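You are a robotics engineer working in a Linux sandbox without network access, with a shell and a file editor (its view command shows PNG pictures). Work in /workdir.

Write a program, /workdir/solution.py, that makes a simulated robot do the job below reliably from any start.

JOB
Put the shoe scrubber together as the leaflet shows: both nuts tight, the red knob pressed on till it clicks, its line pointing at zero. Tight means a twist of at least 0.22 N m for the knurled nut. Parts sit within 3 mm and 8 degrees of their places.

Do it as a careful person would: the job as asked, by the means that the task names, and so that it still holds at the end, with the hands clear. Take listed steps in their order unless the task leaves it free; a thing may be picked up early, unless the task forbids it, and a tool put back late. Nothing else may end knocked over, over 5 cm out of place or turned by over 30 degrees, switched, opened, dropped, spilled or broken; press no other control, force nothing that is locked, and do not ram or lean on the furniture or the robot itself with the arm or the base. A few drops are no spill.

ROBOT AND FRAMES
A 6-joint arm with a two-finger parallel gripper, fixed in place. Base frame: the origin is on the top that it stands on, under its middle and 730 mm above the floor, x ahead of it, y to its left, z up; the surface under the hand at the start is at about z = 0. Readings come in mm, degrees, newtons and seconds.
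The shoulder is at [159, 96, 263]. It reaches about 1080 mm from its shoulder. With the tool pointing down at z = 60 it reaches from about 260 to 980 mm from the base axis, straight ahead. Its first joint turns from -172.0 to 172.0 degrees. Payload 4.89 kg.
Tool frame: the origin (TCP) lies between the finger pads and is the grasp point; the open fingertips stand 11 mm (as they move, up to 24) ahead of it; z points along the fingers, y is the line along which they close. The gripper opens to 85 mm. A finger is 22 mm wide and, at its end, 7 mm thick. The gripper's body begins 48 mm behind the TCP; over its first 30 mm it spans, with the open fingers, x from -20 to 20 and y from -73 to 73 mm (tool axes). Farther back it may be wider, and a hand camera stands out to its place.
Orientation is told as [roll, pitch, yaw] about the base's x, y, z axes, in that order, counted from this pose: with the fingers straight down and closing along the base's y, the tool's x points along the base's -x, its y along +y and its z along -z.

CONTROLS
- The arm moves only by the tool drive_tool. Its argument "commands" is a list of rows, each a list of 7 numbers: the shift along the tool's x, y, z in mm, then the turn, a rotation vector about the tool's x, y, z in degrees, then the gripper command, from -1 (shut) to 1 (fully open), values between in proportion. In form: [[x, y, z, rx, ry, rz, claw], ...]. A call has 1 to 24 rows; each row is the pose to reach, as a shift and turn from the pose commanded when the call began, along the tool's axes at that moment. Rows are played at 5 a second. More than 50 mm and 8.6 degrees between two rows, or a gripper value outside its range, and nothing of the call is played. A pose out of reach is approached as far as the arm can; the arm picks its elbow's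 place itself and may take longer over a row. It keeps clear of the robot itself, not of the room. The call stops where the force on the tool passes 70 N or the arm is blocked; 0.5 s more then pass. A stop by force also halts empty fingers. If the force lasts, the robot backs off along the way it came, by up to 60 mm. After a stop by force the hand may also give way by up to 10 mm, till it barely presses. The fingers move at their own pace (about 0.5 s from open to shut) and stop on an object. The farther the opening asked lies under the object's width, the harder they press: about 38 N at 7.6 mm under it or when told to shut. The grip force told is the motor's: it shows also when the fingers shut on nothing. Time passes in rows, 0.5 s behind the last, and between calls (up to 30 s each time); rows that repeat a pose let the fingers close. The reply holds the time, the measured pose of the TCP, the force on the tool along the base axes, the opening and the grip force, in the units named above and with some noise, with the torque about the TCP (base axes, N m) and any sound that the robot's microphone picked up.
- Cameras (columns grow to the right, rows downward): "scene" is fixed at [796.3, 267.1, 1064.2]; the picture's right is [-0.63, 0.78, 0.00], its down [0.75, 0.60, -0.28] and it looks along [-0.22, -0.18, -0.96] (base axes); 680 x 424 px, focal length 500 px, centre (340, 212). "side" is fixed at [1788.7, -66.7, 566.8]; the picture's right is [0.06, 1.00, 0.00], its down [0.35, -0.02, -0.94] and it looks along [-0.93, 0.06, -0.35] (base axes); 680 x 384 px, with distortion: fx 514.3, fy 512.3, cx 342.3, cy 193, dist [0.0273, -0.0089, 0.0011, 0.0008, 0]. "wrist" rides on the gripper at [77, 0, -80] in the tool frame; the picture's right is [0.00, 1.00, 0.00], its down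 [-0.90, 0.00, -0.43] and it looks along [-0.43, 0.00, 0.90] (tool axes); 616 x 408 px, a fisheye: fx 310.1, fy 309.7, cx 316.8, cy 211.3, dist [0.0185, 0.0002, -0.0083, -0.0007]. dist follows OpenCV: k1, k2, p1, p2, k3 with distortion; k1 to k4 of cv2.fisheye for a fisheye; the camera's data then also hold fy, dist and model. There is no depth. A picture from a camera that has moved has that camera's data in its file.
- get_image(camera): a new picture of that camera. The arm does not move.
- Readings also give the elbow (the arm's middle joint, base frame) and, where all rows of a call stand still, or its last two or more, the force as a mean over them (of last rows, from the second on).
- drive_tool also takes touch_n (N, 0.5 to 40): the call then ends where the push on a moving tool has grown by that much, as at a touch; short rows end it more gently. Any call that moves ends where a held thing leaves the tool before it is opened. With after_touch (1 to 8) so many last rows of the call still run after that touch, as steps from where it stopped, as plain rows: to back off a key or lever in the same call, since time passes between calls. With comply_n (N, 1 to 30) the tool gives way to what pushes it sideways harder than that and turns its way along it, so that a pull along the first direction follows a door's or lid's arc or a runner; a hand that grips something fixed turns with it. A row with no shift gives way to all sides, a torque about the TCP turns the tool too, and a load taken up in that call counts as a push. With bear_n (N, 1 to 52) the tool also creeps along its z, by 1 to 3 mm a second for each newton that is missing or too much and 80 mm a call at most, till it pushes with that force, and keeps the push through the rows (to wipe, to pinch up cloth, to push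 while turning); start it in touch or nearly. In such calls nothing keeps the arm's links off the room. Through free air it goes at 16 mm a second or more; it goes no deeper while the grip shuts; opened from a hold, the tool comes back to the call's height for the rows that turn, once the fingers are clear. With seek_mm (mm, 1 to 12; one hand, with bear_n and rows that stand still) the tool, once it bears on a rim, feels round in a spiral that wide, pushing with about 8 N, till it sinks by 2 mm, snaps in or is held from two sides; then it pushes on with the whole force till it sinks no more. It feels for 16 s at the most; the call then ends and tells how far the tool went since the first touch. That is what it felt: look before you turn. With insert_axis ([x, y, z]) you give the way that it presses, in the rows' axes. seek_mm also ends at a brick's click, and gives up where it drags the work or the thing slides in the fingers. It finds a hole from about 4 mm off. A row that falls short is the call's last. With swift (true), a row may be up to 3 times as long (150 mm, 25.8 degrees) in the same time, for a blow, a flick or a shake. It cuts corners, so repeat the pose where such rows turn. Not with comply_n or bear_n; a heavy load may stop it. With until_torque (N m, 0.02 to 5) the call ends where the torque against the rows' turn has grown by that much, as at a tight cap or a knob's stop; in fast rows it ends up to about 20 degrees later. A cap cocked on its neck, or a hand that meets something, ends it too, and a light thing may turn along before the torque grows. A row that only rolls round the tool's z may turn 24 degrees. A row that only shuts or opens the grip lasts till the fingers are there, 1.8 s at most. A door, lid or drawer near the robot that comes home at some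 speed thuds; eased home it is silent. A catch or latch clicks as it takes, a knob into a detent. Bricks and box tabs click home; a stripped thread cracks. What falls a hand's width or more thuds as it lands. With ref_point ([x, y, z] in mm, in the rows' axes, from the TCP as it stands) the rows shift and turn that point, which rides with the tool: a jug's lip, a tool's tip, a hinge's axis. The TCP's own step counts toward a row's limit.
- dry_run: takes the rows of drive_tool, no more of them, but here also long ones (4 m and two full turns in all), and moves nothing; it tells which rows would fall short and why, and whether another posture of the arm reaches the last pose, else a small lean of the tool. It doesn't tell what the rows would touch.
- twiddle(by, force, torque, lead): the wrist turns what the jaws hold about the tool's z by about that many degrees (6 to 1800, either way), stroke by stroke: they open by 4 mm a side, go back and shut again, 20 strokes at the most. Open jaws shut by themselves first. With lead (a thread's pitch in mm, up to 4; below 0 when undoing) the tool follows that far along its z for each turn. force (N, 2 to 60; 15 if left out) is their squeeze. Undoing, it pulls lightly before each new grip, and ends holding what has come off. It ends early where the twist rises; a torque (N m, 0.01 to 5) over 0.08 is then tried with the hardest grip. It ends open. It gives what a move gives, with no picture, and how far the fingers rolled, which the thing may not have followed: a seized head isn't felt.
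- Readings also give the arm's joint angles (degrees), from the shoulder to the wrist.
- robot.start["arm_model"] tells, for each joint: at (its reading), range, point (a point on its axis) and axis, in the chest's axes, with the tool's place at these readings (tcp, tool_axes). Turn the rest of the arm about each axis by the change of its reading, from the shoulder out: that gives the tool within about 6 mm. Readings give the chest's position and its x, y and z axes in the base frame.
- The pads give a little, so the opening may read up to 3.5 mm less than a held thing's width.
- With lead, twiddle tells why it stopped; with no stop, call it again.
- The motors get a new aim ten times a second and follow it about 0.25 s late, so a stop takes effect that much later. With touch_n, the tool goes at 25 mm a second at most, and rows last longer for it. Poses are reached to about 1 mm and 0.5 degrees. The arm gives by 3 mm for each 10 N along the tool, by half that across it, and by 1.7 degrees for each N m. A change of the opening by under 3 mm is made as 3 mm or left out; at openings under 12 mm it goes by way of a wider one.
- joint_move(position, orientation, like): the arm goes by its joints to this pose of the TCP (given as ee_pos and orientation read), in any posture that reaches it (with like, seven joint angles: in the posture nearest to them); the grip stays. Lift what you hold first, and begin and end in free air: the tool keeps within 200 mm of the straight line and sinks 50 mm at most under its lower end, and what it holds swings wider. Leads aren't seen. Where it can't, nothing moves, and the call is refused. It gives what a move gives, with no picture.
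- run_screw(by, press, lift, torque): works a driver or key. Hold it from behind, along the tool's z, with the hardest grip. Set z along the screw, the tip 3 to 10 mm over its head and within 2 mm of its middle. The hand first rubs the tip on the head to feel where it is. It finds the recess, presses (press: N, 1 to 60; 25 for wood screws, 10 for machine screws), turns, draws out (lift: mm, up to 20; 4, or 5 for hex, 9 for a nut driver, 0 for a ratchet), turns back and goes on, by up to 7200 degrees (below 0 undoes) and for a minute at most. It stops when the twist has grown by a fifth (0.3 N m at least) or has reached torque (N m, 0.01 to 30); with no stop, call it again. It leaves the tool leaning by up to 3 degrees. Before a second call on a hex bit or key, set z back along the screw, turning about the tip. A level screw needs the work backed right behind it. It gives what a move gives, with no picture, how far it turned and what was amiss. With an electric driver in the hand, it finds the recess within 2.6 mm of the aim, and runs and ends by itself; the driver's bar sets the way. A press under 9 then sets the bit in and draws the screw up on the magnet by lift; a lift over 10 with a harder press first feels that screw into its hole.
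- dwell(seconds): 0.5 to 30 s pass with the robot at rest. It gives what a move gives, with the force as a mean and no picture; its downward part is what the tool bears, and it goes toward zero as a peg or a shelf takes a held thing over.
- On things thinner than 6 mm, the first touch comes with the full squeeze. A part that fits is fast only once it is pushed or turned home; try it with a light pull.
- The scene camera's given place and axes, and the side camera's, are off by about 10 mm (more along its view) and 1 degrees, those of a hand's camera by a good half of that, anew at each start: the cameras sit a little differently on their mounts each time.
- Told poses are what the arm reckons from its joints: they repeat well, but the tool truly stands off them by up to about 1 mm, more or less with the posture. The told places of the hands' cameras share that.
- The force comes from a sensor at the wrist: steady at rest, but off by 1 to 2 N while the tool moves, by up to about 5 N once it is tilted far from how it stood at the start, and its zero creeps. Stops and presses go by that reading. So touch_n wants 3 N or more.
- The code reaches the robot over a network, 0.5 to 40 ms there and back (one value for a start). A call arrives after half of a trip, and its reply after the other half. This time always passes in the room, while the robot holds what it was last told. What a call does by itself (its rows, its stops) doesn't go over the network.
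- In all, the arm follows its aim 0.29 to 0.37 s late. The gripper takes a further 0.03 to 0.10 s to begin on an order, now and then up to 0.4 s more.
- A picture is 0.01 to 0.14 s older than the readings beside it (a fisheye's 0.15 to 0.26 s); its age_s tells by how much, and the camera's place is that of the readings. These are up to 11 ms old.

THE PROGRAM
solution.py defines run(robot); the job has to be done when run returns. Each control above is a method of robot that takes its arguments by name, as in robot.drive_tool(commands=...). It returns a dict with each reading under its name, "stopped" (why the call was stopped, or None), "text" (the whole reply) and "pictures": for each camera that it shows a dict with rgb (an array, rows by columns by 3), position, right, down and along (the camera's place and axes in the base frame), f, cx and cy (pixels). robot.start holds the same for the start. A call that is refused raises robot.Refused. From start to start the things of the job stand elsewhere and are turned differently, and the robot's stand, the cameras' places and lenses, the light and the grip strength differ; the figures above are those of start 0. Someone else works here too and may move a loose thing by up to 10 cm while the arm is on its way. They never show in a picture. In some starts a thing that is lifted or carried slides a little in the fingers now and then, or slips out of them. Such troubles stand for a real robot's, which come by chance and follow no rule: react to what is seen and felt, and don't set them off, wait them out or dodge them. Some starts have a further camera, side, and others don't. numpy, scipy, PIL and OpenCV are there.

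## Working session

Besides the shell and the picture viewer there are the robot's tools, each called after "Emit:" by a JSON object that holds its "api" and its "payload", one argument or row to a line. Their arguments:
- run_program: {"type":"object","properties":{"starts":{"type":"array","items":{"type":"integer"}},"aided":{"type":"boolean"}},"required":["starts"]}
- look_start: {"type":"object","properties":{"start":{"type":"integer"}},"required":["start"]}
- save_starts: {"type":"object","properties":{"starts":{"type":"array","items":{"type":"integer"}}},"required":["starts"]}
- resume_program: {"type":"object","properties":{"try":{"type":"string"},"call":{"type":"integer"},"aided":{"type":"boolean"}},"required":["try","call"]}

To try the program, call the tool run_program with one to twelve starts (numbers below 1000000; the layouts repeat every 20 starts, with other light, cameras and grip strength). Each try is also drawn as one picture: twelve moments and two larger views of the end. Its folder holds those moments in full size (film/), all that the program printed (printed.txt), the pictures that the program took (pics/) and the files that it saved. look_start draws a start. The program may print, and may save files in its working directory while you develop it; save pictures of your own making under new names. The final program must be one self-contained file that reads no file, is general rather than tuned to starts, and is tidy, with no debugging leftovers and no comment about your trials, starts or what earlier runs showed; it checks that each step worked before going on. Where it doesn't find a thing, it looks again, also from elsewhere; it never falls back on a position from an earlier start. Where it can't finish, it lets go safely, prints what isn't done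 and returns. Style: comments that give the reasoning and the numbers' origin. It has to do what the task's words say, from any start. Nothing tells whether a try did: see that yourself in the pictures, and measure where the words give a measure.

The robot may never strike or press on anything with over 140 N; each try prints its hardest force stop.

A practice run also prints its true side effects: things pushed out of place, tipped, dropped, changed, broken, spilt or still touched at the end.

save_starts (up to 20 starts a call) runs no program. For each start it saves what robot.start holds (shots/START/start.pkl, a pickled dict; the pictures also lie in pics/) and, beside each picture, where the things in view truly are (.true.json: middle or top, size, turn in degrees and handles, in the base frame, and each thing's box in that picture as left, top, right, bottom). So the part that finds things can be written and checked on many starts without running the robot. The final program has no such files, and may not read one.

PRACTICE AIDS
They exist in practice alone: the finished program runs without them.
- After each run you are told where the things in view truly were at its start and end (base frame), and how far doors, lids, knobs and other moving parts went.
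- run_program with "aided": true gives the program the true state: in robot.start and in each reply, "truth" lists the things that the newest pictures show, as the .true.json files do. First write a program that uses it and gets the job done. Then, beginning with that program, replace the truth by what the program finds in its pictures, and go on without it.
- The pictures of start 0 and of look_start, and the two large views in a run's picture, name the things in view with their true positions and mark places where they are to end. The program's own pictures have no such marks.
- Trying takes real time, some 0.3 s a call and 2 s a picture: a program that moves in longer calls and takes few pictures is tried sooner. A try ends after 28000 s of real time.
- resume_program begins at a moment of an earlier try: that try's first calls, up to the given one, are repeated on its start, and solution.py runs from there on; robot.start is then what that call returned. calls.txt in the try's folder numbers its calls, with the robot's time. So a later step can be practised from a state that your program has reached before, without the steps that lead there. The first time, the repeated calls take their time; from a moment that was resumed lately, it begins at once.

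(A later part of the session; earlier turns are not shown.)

```bash
cd /workdir; cat src/h_job.py | head -420
```

```text
# ------------------------------------------------------------------ the job

ATTEMPTS = 8
TOUCH = 12.0  # enough for a chamfer to draw a part in by a millimetre or two, far less than moves it in the fingers
# A nut has to take 0.22 N m. The pads slip on it at about 0.45 N m, and the twist is read to about 0.03.
NUT_AIM, NUT_TIGHT = 0.42, 0.3
KNOB_PUSH = 55.0  # push fits take up to 45 N


class Seat:
    """A part's place on the base. All heights are those of the part's top, but for the entry that it passes.

    Under `caught` the part is past whatever could catch it; at `release` it is let go.
    """

    def __init__(self, kind, at, entry, home, caught, release=None, spindle=None):
        self.kind, self.at, self.home, self.caught, self.spindle = kind, at, home, caught, spindle
        self.hover = entry + kind.height + 10
        self.release = release or home
        # What the attempts on this seat have come to so far.
        self.false_finds, self.bad_yaws, self.carries = [], [], 0
        self.visited = False

    def places(self, z):
        """The ways that the part may stand there, in the base's frame."""
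        return [upright(*self.at, z, yaw) for yaw in range(0, 360, self.kind.period or 15)]


def leaflet():
    """The seats, in the leaflet's order."""
    seats, top = [], DECK_Z
    for kind in (COLLAR, BLUE, YELLOW, WHITE):
        top += kind.height
        # Lower than 106 mm the palm would meet the spindle's tip; from there a part slides home by itself.
        seats += [Seat(kind, at, SPINDLE_TOP, top, SHOULDER_Z + kind.height - 7, max(top, 106), index)
                  for index, at in enumerate(SPINDLES)]
    # A nut rests on its thread's start six turns above its seat.
    start = NUT_TOP + 6 * THREAD_PITCH
    seats += [Seat(NUT, at, SPINDLE_TOP, NUT_TOP, start + 2.5, start, index) for index, at in enumerate(SPINDLES)]
    return seats + [Seat(GUARD, CHANNEL, CHANNEL_TOP, DECK_Z + GUARD.height, DECK_Z + GUARD.height + 5),
                    Seat(KNOB, KNOB_PIN, KNOB_PIN_TOP, KNOB_TOP, KNOB_TOP + 4),
                    Seat(CUP, RING, RING_TOP, PANEL_Z + CUP.height, PANEL_Z + CUP.height + 4)]


def grip_pose(part, yaw, lean):
    kind = part.kind
    depth, shift = kind.depth, np.zeros(3)
    if kind.square_hole:
        # A leaning finger's corner must stay above the flange under the hub.
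        depth -= max(11 * np.sin(np.radians(abs(lean))) - 1.5, 0)
    elif kind is GUARD:
        # 20 mm off its middle, the camera sees the guard's end.
        shift = -20 * heading(yaw - yaw_of(part.frame))
    else:
        depth = np.clip(part.at[2] - TRAY_RIM - 1.5, 6, depth)
    return part.frame @ backed(hand_pose(shift - depth * UP, yaw - yaw_of(part.frame), lean), tip_reach(kind.width))


def awkwardness(tool, points, blocks):
    """Cost of a working pose: for coming within 20 mm of things, for nearing a joint's end, for a twisted wrist."""
    arm = Posture(tool)
    if arm.spare < 0 or not reachable(raised(tool, 35)):
        return np.inf
    return 3 * max(20 - clearance(tool, points, blocks), 0) + 5 * max(9 - arm.spare, 0) + abs(arm.last) / 20


class Job:
    def __init__(self, robot):
        self.arm = Arm(robot)
        self.bench = Bench(self.arm)
        self.to_do = leaflet()
        self.troubles = (Trouble, robot.Refused)
        self.last_grip = None
        self.base_drawn = 0.0

    # ---- taking a part

    def best_place(self, seat, held):
        """(cost, place in the base's frame) of the handiest way to seat a part held like this."""
        points, blocks = hand_points(seat.kind.width + 12), self.bench.blocks(spindle=seat.spindle, deck=False)
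        return min(((awkwardness(self.bench.base @ place @ inverse(held), points, blocks), place)
                    for place in seat.places(seat.release)), key=lambda option: option[0])

    def choose_grip(self, part, seat):
        """Yaw and lean of the grip that is handiest both here and at the seat. Very near or far parts need a lean."""
        kind = part.kind
        points, blocks = hand_points(kind.width + 22), self.bench.blocks(without=part)
        yaws = yaw_of(part.frame) + np.array([0, 180]) if kind is GUARD else np.arange(0, 360, 15)
        options = []
        for lean in (0, 6, -6, 12, -12, 18, -18, 24, -24, 29, -29):
            for yaw in yaws:
                grip = grip_pose(part, yaw, lean)
                cost = 3 * abs(lean) + 60 * sum(abs(wrap(yaw - bad, 180)) < 40 for bad in seat.bad_yaws)
                cost += awkwardness(grip, points, blocks) if reachable(backed(grip, 40)) else np.inf
                if cost < min([option[0] for option in options], default=1000) + 30:
                    options.append((cost + self.best_place(seat, inverse(grip) @ part.frame)[0], yaw, lean))
        for cost, yaw, lean in sorted(options)[:25]:
            grip = grip_pose(part, yaw, lean)
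            if cost < np.inf and self.arm.can_follow([*self.bench.way_to(backed(grip, kind.depth + 22)), grip]):
                log('grip', kind.name, round(cost), yaw, lean)  # DEV
                return yaw, lean
        raise Trouble(f'the {kind.name} is out of reach')

    @staticmethod
    def measure(part, views):
        """Fit the part to close pictures. It stands upright unless it plainly rests on something, like a tray's rim."""
        kind = part.kind
        fit = fit_part(kind, views, upright(*part.at, yaw_of(part.frame)), [3, 3, 3, 0.01, 0.01])
        tilted = fit_edges(views, kind.edges, fit.frame, [3, 3, 3, 8, 8, 0.5], (5, 4, 3, 2, 2))
        if tilt_of(tilted.frame) > 6 and tilted.share > fit.share + 0.06:
            fit = tilted
        # Someone may have moved it since the older pictures, so the newest has to agree by itself.
        newest = fit_edges(views[-1:], kind.edges, fit.frame, [0.3, 0.3, 0.3, 0.01, 0.01, 0.01], (2, 2))
        log('measure', fit.at, round(fit.yaw, 1), round(fit.share, 2), 'tilted', round(tilt_of(tilted.frame), 1), round(tilted.share, 2), 'newest', round(newest.share, 2), TRUTH(kind, fit))  # DEV
        if min(fit.share, newest.share + 0.05) < 0.45:
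            raise Trouble(f'the {kind.name} is not where it was')
        part.frame = fit.frame

    def look_from_aside(self, grip):
        """A picture whose rays cross those from just above the grip at about 20 degrees."""
        bench = self.bench
        room = max(ELBOW_ROOM, Posture(backed(grip, 50)).elbow_back)
        stations = [within_reach(nudged(grip, [x, y, -110, 0, 0, 0]), room) for x, y in ((0, 50), (0, -50), (-50, 0))]
        for tool in stations:
            if clearance(tool, bench.body(), bench.blocks()) > 15 and self.arm.can_follow(bench.way_to(tool)):
                return bench.look_from(tool)
        return bench.look_from(within_reach(backed(grip, 110), room))

    def take(self, seat, part=None):
        """Pick up a part for a seat; it is looked for unless it is given."""
        arm, bench, kind = self.arm, self.bench, seat.kind
        arm.aim_opening(85)
        part = part or bench.find(kind, seat.false_finds)
        seat.false_finds.append(part.at)  # till the close pictures bear it out
        views = [self.look_from_aside(grip_pose(part, *self.choose_grip(part, seat)))]
        self.measure(part, part.views + views)
        yaw, lean = self.choose_grip(part, seat)
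        above = backed(grip_pose(part, yaw, lean), kind.depth + 22)
        arm.aim_opening(kind.width + 22)
        turning = np.abs(difference(arm.tool, above)[3:]).max() > 20
        views.append(bench.look_from(above, None if turning else arm.at[2]))
        self.measure(part, views)
        seat.false_finds.pop()
        self.last_grip = grip_pose(part, yaw, lean)
        if not arm.move(self.last_grip, step=5, touch_n=10):
            seat.bad_yaws.append(yaw)
            raise Trouble(f'a finger met something beside the {kind.name}')
        arm.settle(self.last_grip)
        arm.grip(kind.width)
        bench.load, seat.carries = Load(part, arm.look()), 0
        bench.loose = [other for other in bench.loose if other is not part]
        arm.travel(self.over_last_grip(), step=12)
        bench.load.follow(arm.look())

    def over_last_grip(self):
        """Leaving along the fingers also draws a disc out from under the robot's stand."""
        upright_only = self.bench.load.kind is GUARD
        return within_reach(raised(self.last_grip, 50) if upright_only else backed(self.last_grip, 50))

    def let_go(self):
        self.arm.release(self.bench.load.kind.width + 14)
        self.bench.load = None

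    def put_back(self):
        """Set the load down where it was taken."""
        arm, bench = self.arm, self.bench
        over = self.over_last_grip()
        bench.go(over)
        arm.move(self.last_grip, raised(self.last_grip, -2), step=4, touch_n=TOUCH)
        bench.loose.append(Part(bench.load.kind, arm.tool @ bench.load.held))
        self.let_go()
        arm.travel(over, step=12)

    # ---- seating a part

    def load_frame(self):
        return self.arm.tool @ self.bench.load.held

    def tool_for(self, place, z):
        """The tool pose that has the load at a place on the base, its top at the height z."""
        return self.bench.base @ at_height(place, z) @ inverse(self.bench.load.held)

    def look_past_load(self):
        """One picture shows both the load and the base, so the camera's own errors largely cancel."""
        view = self.arm.look()
        self.bench.load.follow(view)
        self.bench.follow_base(view, Part(self.bench.load.kind, self.load_frame()))

    def carry(self, seat):
        """Bring the load over its seat, and return the way that it is to stand there."""
        arm, bench, kind = self.arm, self.bench, seat.kind
        seat.carries += 1
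        cost, place = self.best_place(seat, bench.load.held)
        if cost == np.inf:
            raise Trouble(f'the seat of the {kind.name} is out of reach')
        passing = NUT_TOP + 20 + kind.height + (GUARD_SAG if kind is GUARD else 0)
        bench.go(within_reach(self.tool_for(place, passing)))
        self.look_past_load()
        seat.visited = True
        if kind is GUARD and seat.carries > 1:
            self.regrip_guard(seat, place, passing)
        if not arm.move(self.tool_for(place, seat.hover), step=5, hold=3, touch_n=TOUCH):
            raise Trouble(f'the {kind.name} met something above its seat')
        self.look_past_load()
        arm.settle(self.tool_for(place, seat.hover))
        return place

    def regrip_guard(self, seat, place, passing):
        """Stand the guard on the deck beside its channel, which undoes a swing, and grip it at full depth again."""
        arm, bench = self.arm, self.bench
        # 16 mm from the channel's middle it stands clear of both the channel's wall and the brushes.
        beside = pose([0, -16, 0]) @ place
        arm.travel(within_reach(self.tool_for(beside, passing)))
        grip = self.tool_for(beside, seat.home)
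        arm.move(raised(grip, 40), raised(grip, -5), step=4, touch_n=TOUCH + 4)
        log('stood guard', arm.at[2] - grip[2, 3], bool(arm.stopped))  # DEV
        self.let_go()
        arm.move(grip, step=4, hold=2)
        arm.grip(GUARD.width)
        bench.load = Load(Part(GUARD, bench.base @ at_height(beside, seat.home)), arm.look())
        arm.travel(raised(arm.tool, GUARD_SAG), step=12)

    def feed(self, seat, place):
        """Lower the load into its seat. Where it catches, lift it a little and try just beside."""
        arm, kind = self.arm, seat.kind
        # The chamfers take up about 1 mm and 4 degrees, and often centre a part at its first touch.
        # The knob's lead-in is poor on the side of its line, so it is aimed a little to the other.
        tries = [(0, -0.8, 0), (0, -1.6, 0)] if kind is KNOB else [(0, 0, 0)]
        tries += [(0, 0, 0)] + [(*1.3 * heading(bearing)[:2], 0) for bearing in (0, 180, 90, 270)]
        tries += [(0, 0, 5), (0, 0, -5)] if kind.square_hole else []
        tries += [(*2.2 * heading(bearing)[:2], 0) for bearing in (45, 225, 135, 315)]
        for number, (x, y, turn) in enumerate(tries):
            aim = place @ upright(x, y, 0, turn)
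            if number:
                arm.move(self.tool_for(aim, self.load_frame()[2, 3] + 3), hold=2)
            arm.move(self.tool_for(aim, max(seat.caught - 6, seat.release - 2)), step=3, touch_n=TOUCH)
            log('feed', (round(x, 1), round(y, 1), turn), difference(self.bench.base @ at_height(place, 0), self.load_frame())[[0, 1, 2, 5]], bool(arm.stopped))  # DEV
            if self.load_frame()[2, 3] < seat.caught:
                break
        else:
            raise Trouble(f'the {kind.name} would not go into its seat')
        # Go on from where the seat has drawn the part to.
        aim = inverse(self.bench.base) @ self.load_frame()
        aim = upright(*aim[:3, 3], yaw_of(aim))
        for _ in range(3):
            if self.load_frame()[2, 3] < seat.release + 1.5:
                break
            arm.move(self.tool_for(aim, seat.release - 2), step=4, touch_n=TOUCH)
            log('lower', self.load_frame()[2, 3], bool(arm.stopped))  # DEV

    def feed_guard(self, seat, place):
        """Dip one corner into the channel, run it up to the channel's end, and lower the other corner.

        Fed level, an end that caught would have 100 mm of leverage to swing the guard between the pads.
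        """
        arm, bench = self.arm, self.bench
        home = bench.base @ at_height(place, seat.home)

        def tool(end, x, y, z, tilt):
            """The leading corner is x beyond its place, y beside it and z above it."""
            corner = pose([end * GUARD_HALF, 0, -GUARD_HEIGHT])
            return home @ corner @ pose([end * x, y, z], rot('y', end * tilt)) @ inverse(bench.load.held @ corner)

        def corner_offset():
            corner = [end * GUARD_HALF, 0, -GUARD_HEIGHT]
            return (apply(inverse(home) @ self.load_frame(), corner) - corner) * [end, 1, 1]

        # The end nearer to the fingers leads, if the arm allows. Tilted by 5 degrees, the other is 17 mm higher.
        nearer = np.sign(inverse(bench.load.held)[0, 3])
        end = max((nearer, -nearer), key=lambda end: min(Posture(tool(end, 8, 0, 20, 5)).spare, 3))
        for y in (0, -2, 2, -4, 4):
            arm.move(tool(end, -12, y, 22, 5), step=6, hold=2)
            arm.move(tool(end, -12, y, 4, 5), step=3, touch_n=9)
            log('feed', y, corner_offset(), bool(arm.stopped))  # DEV
            if corner_offset()[2] < 9:
                break
        else:
            raise Trouble('the splash guard would not go into its channel')
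        arm.move(tool(end, 8, y, 4, 5), step=3, touch_n=5)
        x, y, _ = corner_offset()
        log('run up', corner_offset(), bool(arm.stopped))  # DEV
        arm.move(tool(end, x + 1, y, 3, 0), step=3, hold=2)
        arm.move(tool(end, x, y, -2, 0), step=2, touch_n=6)
        log('lower', corner_offset(), self.load_frame()[2, 3], bool(arm.stopped), arm.force)  # DEV
        if self.load_frame()[2, 3] > seat.caught:
            raise Trouble('the splash guard caught on its channel')
        # It stands on its narrow edge, so the fingers stay close till it has come to rest.
        arm.release(GUARD.width + 3)

    def bring(self, seat):
        """Put a part into its seat, and return the height of its top."""
        # A part that would not go in twice probably sits in the fingers other than it seems.
        if self.bench.load and seat.carries >= 2 and seat.kind is not GUARD:
            self.put_back()
        if not self.bench.load:
            self.take(seat)
        self.arm.heard = ''
        feed = self.feed_guard if seat.kind is GUARD else self.feed
        feed(seat, self.carry(seat))
        top = self.load_frame()[2, 3]
        self.let_go()
        return top

    # ---- checking and fastening a part

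    def look_at_seat(self, seat):
        """The part's fit if it is seen home in its seat, from one of up to three sides; else None."""
        arm, bench, kind = self.arm, self.bench, seat.kind

        def edges(eye):
            found = kind.edges(eye)
            if not kind.square_hole:
                return found
            spindle = hidden_by_drum(found[:, :3], eye, (0, 0), 9.5, 0, SPINDLE_TOP - seat.home)
            return found[~spindle & (np.hypot(found[:, 0], found[:, 1]) > 12)]

        def station(turn):
            low = hand_pose(apply(bench.base, [*seat.at, seat.home + 70]), yaw_of(bench.base) + turn)
            heights = [raised(low, rise) for rise in range(0, 120, 10)]
            return next((tool for tool in heights if clearance(tool, bench.body(), bench.blocks()) > 25), heights[-1])

        # Seen from along the base, the other spindle is in the way and the guard's height does not show.
        stations = [within_reach(station(turn)) for turn in (90, 270, 45, 135, 225, 315)]
        stations.sort(key=lambda tool: abs(Posture(tool).last - Posture(arm.tool).last))
        for tool in [tool for tool in stations if reachable(tool)][:3]:
            view = bench.look_from(tool)
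            bench.follow_base(view, Part(kind, bench.base @ upright(*seat.at, seat.home)))
            home = bench.base @ upright(*seat.at, seat.home)
            fit = fit_edges([view], edges, home, [0.7, 0.7, 3, 0.1, 0.1, 5 if kind is KNOB else 0.1])
            log('seated', kind.name, difference(home, fit.frame)[[0, 1, 2, 5]], round(fit.share, 2), fit.count, TRUTH(kind, fit))  # DEV
            if fit.share > 0.5 and abs(fit.at[2] - home[2, 3]) < 2.5:
                return fit
        return None

    def touch_top(self, seat, force):
        """Lower the fingertips onto the part, and return the height of its top; 0 if none is there."""
        arm, bench, kind = self.arm, self.bench, seat.kind
        # The fingers straddle a spindle, stand on the cup's rim, and else are shut.
        opening = 20 if kind.square_hole else 34 if kind is CUP else 0
        points, blocks = hand_points(opening), bench.blocks(spindle=seat.spindle, deck=False)
        # With its fingertips at 95 mm the palm is just clear of the spindle's tip.
        lowest = apply(bench.base, [*seat.at, max(seat.home - 8, 95 if kind.square_hole else 0)])
        options = [backed(hand_pose(lowest, yaw, lean), tip_reach(opening))
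                   for yaw in range(0, 360, 15) for lean in ((0,) if opening else (0, -12, -24))]
        tips = min(options, key=lambda tool: awkwardness(tool, points, blocks) + 3 * (180 - tilt_of(tool)))
        bench.go(within_reach(at_height(tips, TRAVEL_Z)))
        arm.set_opening(opening)
        arm.travel(raised(tips, seat.hover - lowest[2]))
        rest = arm.force[2]
        # A top just above the lowest point presses too little to stop the hand.
        if arm.move(tips, step=3, hold=2, touch_n=force) and arm.force[2] - rest < 3:
            return 0.0
        log('felt', apply(arm.tool, [0, 0, tip_reach(opening)])[2], seat.home)  # DEV
        return apply(arm.tool, [0, 0, tip_reach(opening)])[2]

    def feel_top(self, seat):
        """The height of the part's top, after a push that sends it home if it only sticks."""
        top = self.touch_top(seat, TOUCH)
        self.arm.travel(within_reach(at_height(self.arm.tool, TRAVEL_Z)), step=15)
        return top

    def screw_down(self, seat, top):
        """Spin the nut down from a height with a light grip, then tighten it against the wrist's torque reading."""
        arm = self.arm

        def grip_at(z, last):
            nut = Part(NUT, self.bench.base @ upright(*seat.at, z))
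            return grip_pose(nut, facing_yaw(nut.at) - last, 0)

        def room_from(last):
            swept = np.linspace(*np.sort([Posture(arm.tool).last, last, last + 90])[[0, 2]], 12)
            return min(4, *[Posture(grip_at(seat.home, angle)).spare for angle in swept])

        # A stroke turns the last joint on by 90 degrees. Near the column the camera must stay off to one side.
        last = max((-45, 65, -155), key=room_from)

        def centre(z):
            # The hand creeps off the nut's axis from stroke to stroke.
            arm.travel(grip_at(z, last), step=5, hold=2)
            arm.settle(grip_at(z, last))

        arm.set_opening(NUT.width + 14)
        for turn in range(10):
            centre(max(top - THREAD_PITCH * turn, seat.home))
            if arm.twiddle(360, 0.2, THREAD_PITCH):
                break
        else:
            raise Trouble('the nut does not run down its thread')
        for _ in range(8):
            centre(seat.home)
            zero = arm.twist
            arm.grip(NUT.width)
            # The call counts the torque's growth only, and the grip itself may already twist the nut.
            rows = [nudged(arm.tool, [0, 0, 0, 0, 0, angle]) for angle in range(1, 25)]
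            arm.play(rows, until_torque=max(NUT_AIM - (arm.twist - zero), 0.1))
            twist = NUT_AIM if arm.stopped else arm.twist - zero
            log('tighten', turn, twist, round(arm.twist - zero, 2), arm.stopped and arm.stopped[:50])  # DEV
            arm.release(NUT.width + 14)
            if twist > NUT_TIGHT:
                return
        raise Trouble('the nut would not come tight')

    def press_home(self, seat):
        """Press the knob on with the shut fingertips: it would slide between the pads before it clicks."""
        arm = self.arm
        if not self.touch_top(seat, 5):
            raise Trouble('the knob is not on its pin')
        # The arm gives 3 mm for 10 N, so each 2 mm add about 7 N.
        pushed = 0
        while 'snap' not in arm.heard and arm.force[2] < KNOB_PUSH and pushed < 26:
            arm.play([raised(arm.tool, -2)] * 3)
            pushed += 2
            log('press', pushed, arm.at, arm.force, arm.heard)  # DEV
        arm.play([raised(arm.tool, pushed + 10)] * 2)
        if 'snap' not in arm.heard:
            raise Trouble('the knob did not click')

    def steady_guard(self, seat):
```

```bash
cd /workdir; sed -n 420,600p src/h_job.py
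```

```text
    def steady_guard(self, seat):
        """True once the guard is seen upright. If it leans in its channel, fingers that stop short of it stand it up."""
        arm, bench = self.arm, self.bench
        for _ in range(3):
            if self.look_at_seat(seat):
                return True
            guard = Part(GUARD, bench.base @ upright(*seat.at, seat.home))
            grip = max((grip_pose(guard, yaw_of(guard.frame) + turn, 0) for turn in (0, 180)),
                       key=lambda tool: Posture(tool).spare)
            arm.aim_opening(30)
            bench.go(raised(grip, 45))
            if not arm.move(grip, step=5, touch_n=10):
                raise Trouble('a finger met the splash guard')
            arm.settle(grip)
            arm.set_opening(GUARD.width + 2)
            arm.set_opening(30)
        return False

    def attempt(self, seat):
        arm, bench, kind = self.arm, self.bench, seat.kind
        # After a mishap at the seat the part may be there already, or stick above it.
        top = 0.0
        if seat.visited and not bench.load:
            top = seat.home if self.look_at_seat(seat) else self.feel_top(seat)
        if top > seat.release + 3:
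            self.take(seat, Part(kind, bench.base @ upright(*seat.at, top)))
        if bench.load or top < seat.home - 3:
            top = self.bring(seat)
        if kind is NUT:
            self.screw_down(seat, top)
        elif kind is KNOB and 'snap' not in arm.heard:
            self.press_home(seat)
        seen = self.steady_guard(seat) if kind is GUARD else self.look_at_seat(seat)
        if not seen and abs(self.feel_top(seat) - seat.home) > 3:
            raise Trouble(f'the {kind.name} is not home in its seat')

    # ---- the whole

    def make_room(self):
        """Draw the base a little outward if it stands too near for the hand to work upright over its spindles."""
        arm, bench = self.arm, self.bench

        def spindles():
            return sorted(apply(bench.base, [[*at, 0] for at in SPINDLES]), key=lambda point: apart(point, AXIS))

        while True:
            near, far = spindles()
            outward = heading(bearing_of(near))
            # A thing counts as in its place within 50 mm, so the shifts stay under that in all.
            length = min(NEAREST_WRIST + 14 - apart(near, AXIS), 45 - self.base_drawn)
            if length < 4:
                return
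            # The fingers close along the pull, so that the spindle cannot slide out between them.
            grip = min((hand_pose(far + 130 * UP, yaw_of(bench.base) + turn) for turn in range(0, 360, 90)),
                       key=lambda tool: length * abs(tool[:3, 0] @ outward) + abs(Posture(tool).last) / 100)
            arm.aim_opening(45)
            bench.follow_base(bench.look_from(at_height(grip, 200)))
            if not arm.move(grip, step=5, touch_n=10):
                raise Trouble('a finger met the spindle')
            arm.grip(2 * SPINDLE_HALF)
            self.base_drawn += length
            # Held so high up, the base would dig its front edge in; with most of its weight borne it slides freely.
            there = pose(arm.at + length * outward, arm.tool[:3, :3])
            arm.move(raised(arm.tool, 5), raised(there, 5), there, step=3, hold=3, touch_n=40)
            arm.release(45)
            bench.base = pose(bench.base[:3, 3] + length * outward, bench.base[:3, :3])
            arm.travel(at_height(arm.tool, 200))
            arm.aim_opening(85)
            bench.refind_base()

    def rise(self):
        """Nothing is known of the table yet, so the hand first rises above all that may stand on it."""
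        arm = self.arm
        # Beside the mast, the arm can rise only after it has swung away.
        swing = upright(*AXIS, max(MAST_AT + 15 - Posture(arm.tool).first, 0)) @ pose(-AXIS)
        top = max(LEAFLET_TOP + 25, arm.at[2])
        arm.move(swing @ arm.tool, within_reach(at_height(swing @ arm.tool, top)))

    def prepare(self):
        self.bench.find_base()
        self.bench.calibrate_camera()
        self.make_room()

    def back_off(self):
        """Get the hand free after a mishap, keeping hold of a load only."""
        arm, bench = self.arm, self.bench
        if bench.load and arm.gripped is None:
            # It has slipped out, and is looked for under the hand first.
            bench.loose.append(Part(bench.load.kind, upright(*arm.at[:2], bench.load.kind.height)))
            bench.load = None
        if not bench.load and arm.claw == -1:
            arm.release(arm.opening + 16)
        if bench.beside_base(arm.at) < 20:
            arm.travel(*bench.climb(arm.tool, max(TRAVEL_Z, NUT_TOP + 20 + bench.hang(arm.tool))), step=15)
        elif arm.at[2] < 150:
            arm.travel(within_reach(backed(arm.tool, 50)), step=15)

    def persist(self, step, *arguments):
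        for attempt in range(ATTEMPTS):
            try:
                if attempt:
                    self.back_off()
                    # Whatever went wrong at the base may have come of its shifting, or have shifted it.
                    if step != self.prepare and self.bench.beside_base(self.arm.at) < 20:
                        self.bench.refind_base()
                return step(*arguments)
            except self.troubles as trouble:
                print(f'Attempt {attempt + 1}: {trouble}.')
                log('TROUBLE', trouble)  # DEV
        raise Unfinished(f'{ATTEMPTS} attempts failed')

    def assemble(self):
        guard = next(seat for seat in self.to_do if seat.kind is GUARD)
        self.rise()
        self.persist(self.prepare)
        while self.to_do:
            seat = self.to_do[0]
            self.persist(self.attempt, seat)
            if seat.kind.square_hole:
                self.bench.stacks[seat.spindle] = seat.home
            self.bench.guard_in |= seat.kind is GUARD
            self.to_do.pop(0)
        # Pressing the knob on may have jolted the guard.
        self.persist(self.steady_guard, guard)

    def stand_clear(self):
        """Set down whatever is still held, and leave the hand open high above the table."""
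        try:
            self.back_off()
            if self.bench.load:
                self.put_back()
            self.arm.aim_opening(85)
            self.bench.look_down_on(self.bench.base[:3, 3])
        except self.troubles as trouble:
            print(f'The hand could not be drawn clear: {trouble}.')


def run(robot):
    robot = Spy(robot)  # DEV
    job = Job(robot)
    try:
        job.assemble()
        print('The shoe scrubber is put together.')
    except Unfinished as reason:
        left = ', '.join(seat.kind.name for seat in job.to_do) or 'the last look at the splash guard'
        print(f'Stopped, as {reason}. Not done: {left}.')
    job.stand_clear()
```

```bash
cd /workdir; cat src/g_bench.py
```

```text
# ------------------------------------------------------------------ what stands where

TRAVEL_Z = 235.0  # TCP height at which a hanging disc passes 20 mm over the nuts
LEAFLET_TOP = 265.0  # the tallest thing on the table
SURVEY_Z = LEAFLET_TOP + 65  # the shut fingertips pass 40 mm over it
TRAY_RIM = 12.0
GUARD_SAG = 40.0  # how much lower the guard hangs if it slides to the fingertips and swings by 8 degrees


class Unfinished(Exception):
    """The job cannot go on."""


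class Kind:
    """A sort of part. It is gripped at a width, to a depth under its top, and fits again after each period."""

    def __init__(self, name, edges, score, radius, height, width, depth, period=None):
        self.name, self.edges, self.score = name, edges, score
        self.radius, self.height, self.width, self.depth, self.period = radius, height, width, depth, period
        self.square_hole = period == 90


COLLAR = Kind('seal collar', collar_edges, collar_score, 25, 14, 30, 8, 90)
BLUE = Kind('blue brush disc', disc_edges, coloured_disc_score('blue'), 41, 26, 30, 10, 90)
YELLOW = Kind('yellow brush disc', disc_edges, coloured_disc_score('yellow'), 41, 26, 30, 10, 90)
WHITE = Kind('white brush disc', disc_edges, white_disc_score, 41, 26, 30, 10, 90)
NUT = Kind('knurled nut', nut_edges, nut_score, 17, 22, 34, 11)
KNOB = Kind('speed knob', knob_edges, knob_score, 16, 20, 32, 11, 360)
CUP = Kind('soap cup', cup_edges, cup_score, 21, 46, 42, 18)
GUARD = Kind('splash guard', guard_edges, None, 2, GUARD_HEIGHT, 4, 25, 180)
# Where two kinds seem to stand in one place, the one with the more telling colours is right.
ROUND_KINDS = (BLUE, YELLOW, CUP, KNOB, NUT, WHITE, COLLAR)


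class Part:
    def __init__(self, kind, frame, score=1.0, views=()):
        self.kind, self.frame, self.score, self.views = kind, frame, score, list(views)

    @property
    def at(self):
        return self.frame[:3, 3]

    def block(self):
        return Block(self.frame, self.at[2], self.kind.radius, (GUARD_HALF if self.kind is GUARD else 0, 0))


def fit_part(kind, views, frame, leeway, reaches=(5, 4, 3, 2)):
    """The best fit of a part whose turn is not yet known. leeway is that of its shifts and tilts."""
    if kind.square_hole:
        for _ in range(2):
            turned = frame @ upright(0, 0, 0, square_turn(views, frame))
            fit = fit_edges(views, kind.edges, turned, [*leeway, 0.1], reaches)
            frame = fit.frame
        return fit
    turns, play = range(0, 360, 15) if kind is KNOB else [0], 6 if kind.period else 0.01
    fits = [fit_edges(views, kind.edges, frame @ upright(0, 0, 0, turn), [*leeway, play], reaches) for turn in turns]
    return max(fits, key=lambda fit: fit.share)


def fit_near(kind, views, point):
    """Fit a part near a point from the colour search, which is good to 2 mm as a rule, and else to 6."""
    for shift in ([0, 0, 0], [4, 0, 0], [-4, 0, 0], [0, 4, 0], [0, -4, 0]):
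        fit = fit_part(kind, views, pose(point + shift), [3, 3, 3, 0.01, 0.01], (3, 2, 2))
        if fit.share > 0.45:
            break
    return fit


class Load:
    """A part in the fingers. Later pictures are held against the one taken when it was gripped."""

    def __init__(self, part, view):
        self.kind = kind = part.kind
        # The fingers centre the part, and straighten it if it lay aslant.
        leeway = [2, 2, 0.05, *[0.05 + tilt_of(part.frame) / 2] * 2]
        shifts = (0, -3, 3, -6, 6) if kind is GUARD else (0,)
        fits = {x: fit_part(kind, [view], part.frame @ upright(x, 0, 0), leeway, (6, 4, 3, 2)) for x in shifts}
        fit = fits[max(shifts, key=lambda x: fits[x].share - 0.02 * abs(x))]
        log('gripped', difference(part.frame, fit.frame), round(fit.share, 2), TRUTH(kind, fit))  # DEV
        if fit.share < 0.35:
            raise Trouble(f'the {kind.name} is not in the fingers as it should be')
        self.edges = edges_as_seen(view, kind.edges, fit.frame)
        self.edges_frame = self.held = inverse(view.tool) @ fit.frame
        self.hole_turns = [0.0]

    def follow(self, view):
        """Update `held`, the part's frame in the tool's: it may have slid down or swung between the pads."""
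        kind = self.kind
        if kind is GUARD:
            # It is seen edge on, which shows neither a slide nor a swing.
            starts, leeway = [view.tool @ self.edges_frame], [2, 2, 0.05, 0.05, 0.05, 3]
        else:
            pads = pose([0, 0, tip_reach(kind.width) - kind.depth / 2])
            swings = [nudged(pads, [0, 0, 0, 0, angle, 0]) @ inverse(pads) for angle in (0, -10, 10)]
            starts = [raised(view.tool @ swing @ self.edges_frame, -drop)
                      for drop in (0, 3, 6, 9, -3, -6) for swing in swings]
            leeway = [3, 3, 3, 5, 5, 3 if kind is KNOB else 0.1]
        fits = [fit_edges([view], lambda eye: self.edges, start, leeway, (6, 4, 3, 2)) for start in starts]
        fit = max(fits, key=lambda fit: fit.share + 0.15 * (fit is fits[0]))
        log('held', difference(starts[0], fit.frame), round(fit.share, 2), round(fits[0].share, 2), TRUTH(kind, fit))  # DEV
        if fit.share < 0.4:
            if kind is GUARD:
                return
            raise Trouble(f'the {kind.name} sits badly in the fingers')
        self.edges_frame = inverse(view.tool) @ fit.frame
        # The light on the hole's chamfer changes as the hand turns, so its turn is taken from all pictures.
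        self.hole_turns.append(square_turn([view], fit.frame) if kind.square_hole else 0.0)
        self.held = self.edges_frame @ upright(0, 0, 0, np.median(self.hole_turns))

    def underside(self):
        """Points along the part's lower edge, in the tool's axes."""
        if self.kind is GUARD:
            z = -GUARD_HEIGHT - GUARD_SAG
            return apply(self.held, np.linspace([-GUARD_HALF, 0, z], [GUARD_HALF, 0, z], 15))
        return apply(self.held, circle(self.kind.radius, -self.kind.height, ANY, 16)[:, :3])


def facing_yaw(point):
    """The hand's yaw with the last joint in the middle of its range."""
    return Posture(hand_pose(point, 0)).first


def at_radius(point, low, high):
    """The point on the table, moved toward or away from the arm's column till it lies between two radii."""
    radius = apart(point, AXIS)
    return AXIS + (np.array([*point[:2], 0]) - AXIS) * np.clip(radius, low, high) / radius


class Bench:
    """What is known of the table, the looking that keeps it up to date, and the ways across it."""

    def __init__(self, arm):
        self.arm = arm
        self.base = None
        self.stacks = [DECK_Z, DECK_Z]
        self.guard_in = False
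        self.loose = []
        self.load = None
        self.table = np.zeros((0, 2), np.float32)

    # ---- moving about

    def blocks(self, without=None, spindle=None, deck=True):
        """All that the hand has to keep clear of, but for the part, spindle or deck that it works on."""
        blocks = [part.block() for part in self.loose if part is not without]
        blocks.append(Block(self.base, CHANNEL_TOP if deck else 0, 0, BASE_HALF))
        for index, (at, top) in enumerate(zip(SPINDLES, self.stacks)):
            if index != spindle:
                frame = self.base @ upright(*at, 0)
                blocks += [Block(frame, top, WHITE.radius), Block(frame, NUT_TOP, NUT.radius if top > 140 else 9)]
        if self.guard_in:
            blocks.append(Block(self.base @ upright(*CHANNEL, 0), DECK_Z + GUARD_HEIGHT, 3, (GUARD_HALF, 0)))
        return blocks

    def beside_base(self, point):
        """Level distance from the base; zero over it."""
        return Block(self.base, np.inf, 0, BASE_HALF).distance(point)

    def body(self):
        """Points all over the hand and what it carries, in the tool's axes."""
        return np.vstack([hand_points(self.arm.opening), self.load.underside()]) if self.load else hand_points(85)

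    def hang(self, tool):
        """How far the hand or its load reaches below the TCP."""
        return -(self.body() @ tool[2, :3]).min()

    def climb(self, tool, height):
        """Waypoints from a pose up to a height.

        Over the base the way is straight up, for the leaflet may stand close by. Elsewhere it slants
        outward, which keeps the elbow forward, as soon as it is clear of what lies around.
        """
        top = at_height(tool, max(height, tool[2, 3]))
        if self.beside_base(tool[:3, 3]) < 20:
            return [within_reach(top)]
        top, points, blocks = within_reach(top, ELBOW_ROOM), self.body(), self.blocks()
        for z in [*np.arange(tool[2, 3], top[2, 3], 20), top[2, 3]]:
            corner = within_reach(at_height(tool, z))
            if all(clearance(way, points, blocks) > 15 for way in [corner, *route([corner, top], 20)]):
                break
        return [corner, top]

    def way_to(self, target, height=None):
        """Waypoints up, across and down; high enough to pass over the nuts unless a height is given."""
        height = height or max(TRAVEL_Z, NUT_TOP + 20 + self.hang(target))
        return [*self.climb(self.arm.tool, height), *self.climb(target, height)[::-1], target]

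    def go(self, target, height=None):
        self.arm.travel(*self.way_to(target, height))

    def look_from(self, tool, height=None):
        self.go(tool, height)
        return self.arm.look()

    def look_down_on(self, spot, aside=0.0):
        """A picture from above a spot. Over a near one the hand leans inward, which keeps the elbow forward."""
        # At 290 mm the camera, which sits behind the fingers, is still clear of the arm's column.
        spot = at_radius(spot, 290, 1000)
        first = facing_yaw(spot)
        turn_back = np.clip(first, MAST_AT + 20, -MAST_AT - 20) - first
        spot = AXIS + apart(spot, AXIS) * heading(bearing_of(spot) + turn_back)
        at = spot + aside * heading(facing_yaw(spot) + 90)
        for lean in (0, -8, -16, -24):
            tool = hand_pose(at, facing_yaw(spot), lean)
            tool = at_height(tool, SURVEY_Z + max(self.hang(tool) - 40, 0))
            if Posture(tool).elbow_back < ELBOW_ROOM:
                break
        return self.look_from(within_reach(tool, ELBOW_ROOM), tool[2, 3])

    # ---- the base

    def base_model(self, cover=None):
        """The base's edges, less those that a part covers."""
        def edges(eye):
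            found = base_edges(eye, self.stacks, self.guard_in)
            if cover is None:
                return found
            kind, own = cover.kind, inverse(self.base) @ cover.frame
            if kind is GUARD:
                to_guard = inverse(own)
                hidden = crosses_box(apply(to_guard, eye), apply(to_guard, found[:, :3]),
                                     [-GUARD_HALF - 1, -3, -GUARD_HEIGHT], [GUARD_HALF + 1, 3, 0])
            else:
                x, y, top = own[:3, 3]
                wide_to = top - (kind.height / 2 if kind.square_hole else 0)
                hidden = hidden_by_drum(found[:, :3], eye, (x, y), kind.radius + 3, top - kind.height, wide_to)
            return found[~hidden]
        return edges

    def fit_base(self, views, guess, play=0.01):
        """The best fit near a guess from the colour search, which is good to about 6 mm and 3 degrees."""
        starts = [nudged(guess, [x, y, 0, 0, 0, turn]) for x, y, turn in
                  ((0, 0, 0), (5, 0, 0), (-5, 0, 0), (0, 5, 0), (0, -5, 0), (0, 0, 3), (0, 0, -3))]
        leeway = [8, 8, 1 + 8 * play, play, play, 4]
        return max((fit_edges(views, self.base_model(), start, leeway, (7, 5, 4, 3, 2)) for start in starts),
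                   key=lambda fit: fit.share)

    def find_base(self):
        """Find the base roughly, in the scene camera's pictures or by sweeping the hand camera over the table."""
        sweep = [AXIS + 520 * heading(bearing) for bearing in (0, 50, -50, 100, -100)]
        for spot in [None, None, *sweep]:
            views = [self.arm.look_at_scene(), self.arm.look() if spot is None else self.look_down_on(spot)]
            _, self.base = max((search_base(view, view.at_height(view.eye + view.frame[:3, 2], 0), reach)
                                for view, reach in zip(views, (700, 450))), key=lambda found: found[0])
            view = self.look_down_on(self.base[:3, 3])
            score, guess = search_base(view, self.base[:3, 3], 350)
            # The camera's seat is not known yet, so the base may seem raised and tilted.
            fit = self.fit_base([view], guess, play=1.0)
            log('find_base', score, fit.at, fit.yaw, fit.share, fit.count)  # DEV
            if score > 0.4 and fit.share > 0.45:
                self.base = upright(*fit.at[:2], 0, fit.yaw)
                return
        raise Unfinished('the scrubber base was not found')

    def calibrate_camera(self):
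        """Picture the base from all round, with turns, shifts and leans, and work out the camera's seat."""
        middle = at_radius(self.base[:3, 3], 380, 720)
        yaw = facing_yaw(middle)
        # The elbow may swing as far as the work on the base will need anyway.
        room = max(ELBOW_ROOM, Posture(hand_pose(self.base[:3, 3] + TRAVEL_Z * UP, yaw)).elbow_back)
        stations = ((0, 0, 0, 0, 300), (-75, 0, 0, -50, 260), (-145, 15, 0, 0, 245), (-20, -18, 0, 0, 245),
                    (70, 18, 0, 50, 245), (145, 0, 0, 0, 260), (60, -10, 40, 0, 230))
        views = []
        for twist in (0, 12):
            for turn, lean, ahead, aside, z in stations:
                at = middle + ahead * heading(yaw) + aside * heading(yaw + 90) + z * UP
                self.arm.travel(within_reach(hand_pose(at, yaw + turn + twist, lean), room))
                views.append(self.arm.look())
            self.arm.mount, agreeing = calibrate(views)
            for view in views:
                view.remount(self.arm.mount)
            fit = self.fit_base(views, search_base(views[0], self.base[:3, 3], 350)[1])
            log('mount', self.arm.mount, agreeing, 'base', fit.at, fit.yaw, fit.share)  # DEV
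            if agreeing > 200 and fit.share > 0.6:
                self.base = fit.frame
                return
        raise Trouble('the hand camera could not be calibrated')

    def follow_base(self, view, cover=None):
        """Bring the base's place up to date from a close picture; it stands loose and may have shifted."""
        fit = fit_edges([view], self.base_model(cover), self.base, [1.5, 1.5, 0.3, 0.03, 0.03, 0.4])
        log('follow_base', difference(self.base, fit.frame)[[0, 1, 2, 5]], round(fit.share, 2), fit.count)  # DEV
        # A picture that shows only a few of its edges proves nothing either way.
        if fit.share >= 0.5 and fit.count >= 25:
            self.base = upright(*fit.at, fit.yaw)
        elif fit.count >= 60:
            raise Trouble('the base is not where it was')

    def refind_base(self):
        for _ in range(2):
            views = [self.look_down_on(self.base[:3, 3], aside) for aside in (-45, 45)]
            guesses = [self.base] + [search_base(view, self.base[:3, 3], 350)[1] for view in views]
            fit = max((self.fit_base(views, guess) for guess in guesses), key=lambda fit: fit.share)
            log('refind_base', fit.at, fit.yaw, fit.share, fit.count)  # DEV
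            if fit.share > 0.5:
                self.base = upright(*fit.at, fit.yaw)
                return
            self.find_base()
        raise Unfinished('the scrubber base was lost from sight')

    # ---- the loose parts

    def may_lie_at(self, point, floor=0.0):
        """A loose part lies beside the base or, if it fell there, on the deck between the seats."""
        if floor:
            seats = apply(self.base, [[*at, 0] for at in (*SPINDLES, RING, KNOB_PIN)])
            return self.beside_base(point) < 1 and min(apart(point, seat) for seat in seats) > 20
        return 150 < apart(point, AXIS) < 1060 and self.beside_base(point) > 8

    def survey(self, spot, floor):
        """The parts around a spot. Two pictures must agree, which rules out the leaflet's and the floor's shapes."""
        views = [self.look_down_on(spot, aside) for aside in (-45, 45)]
        charts = [Chart(view, [*spot[:2], floor], 260) for view in views]
        self.note_table(charts[0])
        seen = []
        for kind in ROUND_KINDS:
            # Parts stand on the table or, 4 mm higher, on a tray.
            for score, point in charts[0].peaks(np.minimum(*map(kind.score, charts)), kind.height + 2, 0.3):
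                free = all(apart(point, part.at) > kind.radius + part.kind.radius - 10 for part in seen)
                if free and self.may_lie_at(point, floor):
                    fit = fit_near(kind, views, point)
                    log('  seen', kind.name, round(score, 2), point[:2], 'fit', fit.at, round(fit.share, 2), TRUTH(kind, fit))  # DEV
                    if fit.share > 0.4 and -4 < fit.at[2] - kind.height - floor < 12:
                        seen.append(Part(kind, fit.frame, score * fit.share, views))
        guards = []
        for score, frame in [] if self.guard_in else search_guard(charts, GUARD_HEIGHT + 4):
            fit = fit_edges(views, guard_edges, frame, [5, 5, 3, 0.01, 0.01, 3], (5, 4, 3, 2))
            log('  seen guard', round(score, 2), 'fit', fit.at, round(fit.share, 2), TRUTH(GUARD, fit))  # DEV
            # Any straight edge gives half of the guard's; only the guard gives both sides and its ends.
            if fit.share > 0.63 and self.may_lie_at(fit.at, floor):
                guards.append(Part(GUARD, fit.frame, score * fit.share, views))
        seen += sorted(guards, key=lambda part: part.score)[-1:]
        self.loose = seen + [part for part in self.loose if (apart(part.at, spot) > 140 or floor)
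                             and all(apart(part.at, other.at) > 30 for other in seen)]
        return seen

    def note_table(self, chart):
        """Add the wood in a chart to the table's outline. Specks and streaks on the floor do not count."""
        wood, seen = chart.layer('wood', -chart.centre[2])
        wood = (cv2.blur(wood * seen, (7, 7)) > 0.4).astype(np.uint8)
        wood = cv2.morphologyEx(wood, cv2.MORPH_OPEN, np.ones((int(70 / chart.cell),) * 2))
        corners = apply(self.base, [[x * BASE_HALF[0], y * BASE_HALF[1], 0] for x in (-1, 1) for y in (-1, 1)])
        points = np.vstack([self.table, chart.points(*np.nonzero(wood), 0)[:, :2], corners[:, :2]])
        self.table = cv2.convexHull(points.astype(np.float32))[:, 0]

    def inside_table(self, point):
        return cv2.pointPolygonTest(self.table, (float(point[0]), float(point[1])), True)

    def over_table(self, spot):
        """The spot, drawn toward the base till the hand over it stays within the table, clear of any wall."""
        for share in np.linspace(0, 1, 40):
            nearer = spot + (self.base[:3, 3] - spot) * share
            if self.inside_table(nearer) > 120:
                break
        return nearer

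    def spots_for(self, kind):
        """(spot, floor) to look for a part: where it was seen, where the scene camera suggests, then all round."""
        middle = self.base[:3, 3]
        yield from [(part.at, 0) for part in sorted(self.loose, key=lambda part: -part.score) if part.kind is kind]
        chart = Chart(self.arm.look_at_scene(), [*middle[:2], 0], 750)
        self.note_table(chart)

        def hints(sort):
            return [(score, point) for score, point in chart.peaks(sort.score(chart), 0, 0.4)
                    if self.inside_table(point) > -100 and self.may_lie_at(point)]

        # Parts lie together, so a hint beside a brightly coloured part is the likelier one.
        coloured = [point for sort in (YELLOW, CUP, KNOB, NUT, BLUE) for _, point in hints(sort)]
        ranked = sorted(hints(kind) if kind.score else [],
                        key=lambda hint: -hint[0] - 0.15 * sum(apart(hint[1], point) < 170 for point in coloured))
        rings = [[middle + radius * heading(bearing) for bearing in range(0, 360, step)]
                 for radius, step in ((260, 45), (500, 30))]
        yield from [(self.over_table(spot), 0) for spot in [point for _, point in ranked[:3]] + coloured + rings[0]]
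        yield middle, DECK_Z
        yield from [(self.over_table(spot), 0) for spot in rings[1]]

    def find(self, kind, false_finds):
        """A part of this kind. One that scores poorly, or has twice proved false, only if there is no other."""
        visited, doubtful = [], []
        for spot, floor in self.spots_for(kind):
            if floor or all(apart(spot, other) > 90 for other in visited):
                visited.append(spot)
                try:
                    found = [part for part in self.survey(spot, floor) if part.kind is kind]
                except Trouble:
                    continue
                for part in sorted(found, key=lambda part: apart(part.at, spot) / 1000 - part.score):
                    if part.score > 0.35 and sum(apart(part.at, place) < 10 for place in false_finds) < 2:
                        return part
                    doubtful.append(part)
        if not doubtful:
            raise Unfinished(f'no {kind.name} was found')
        return max(doubtful, key=lambda part: part.score)
```

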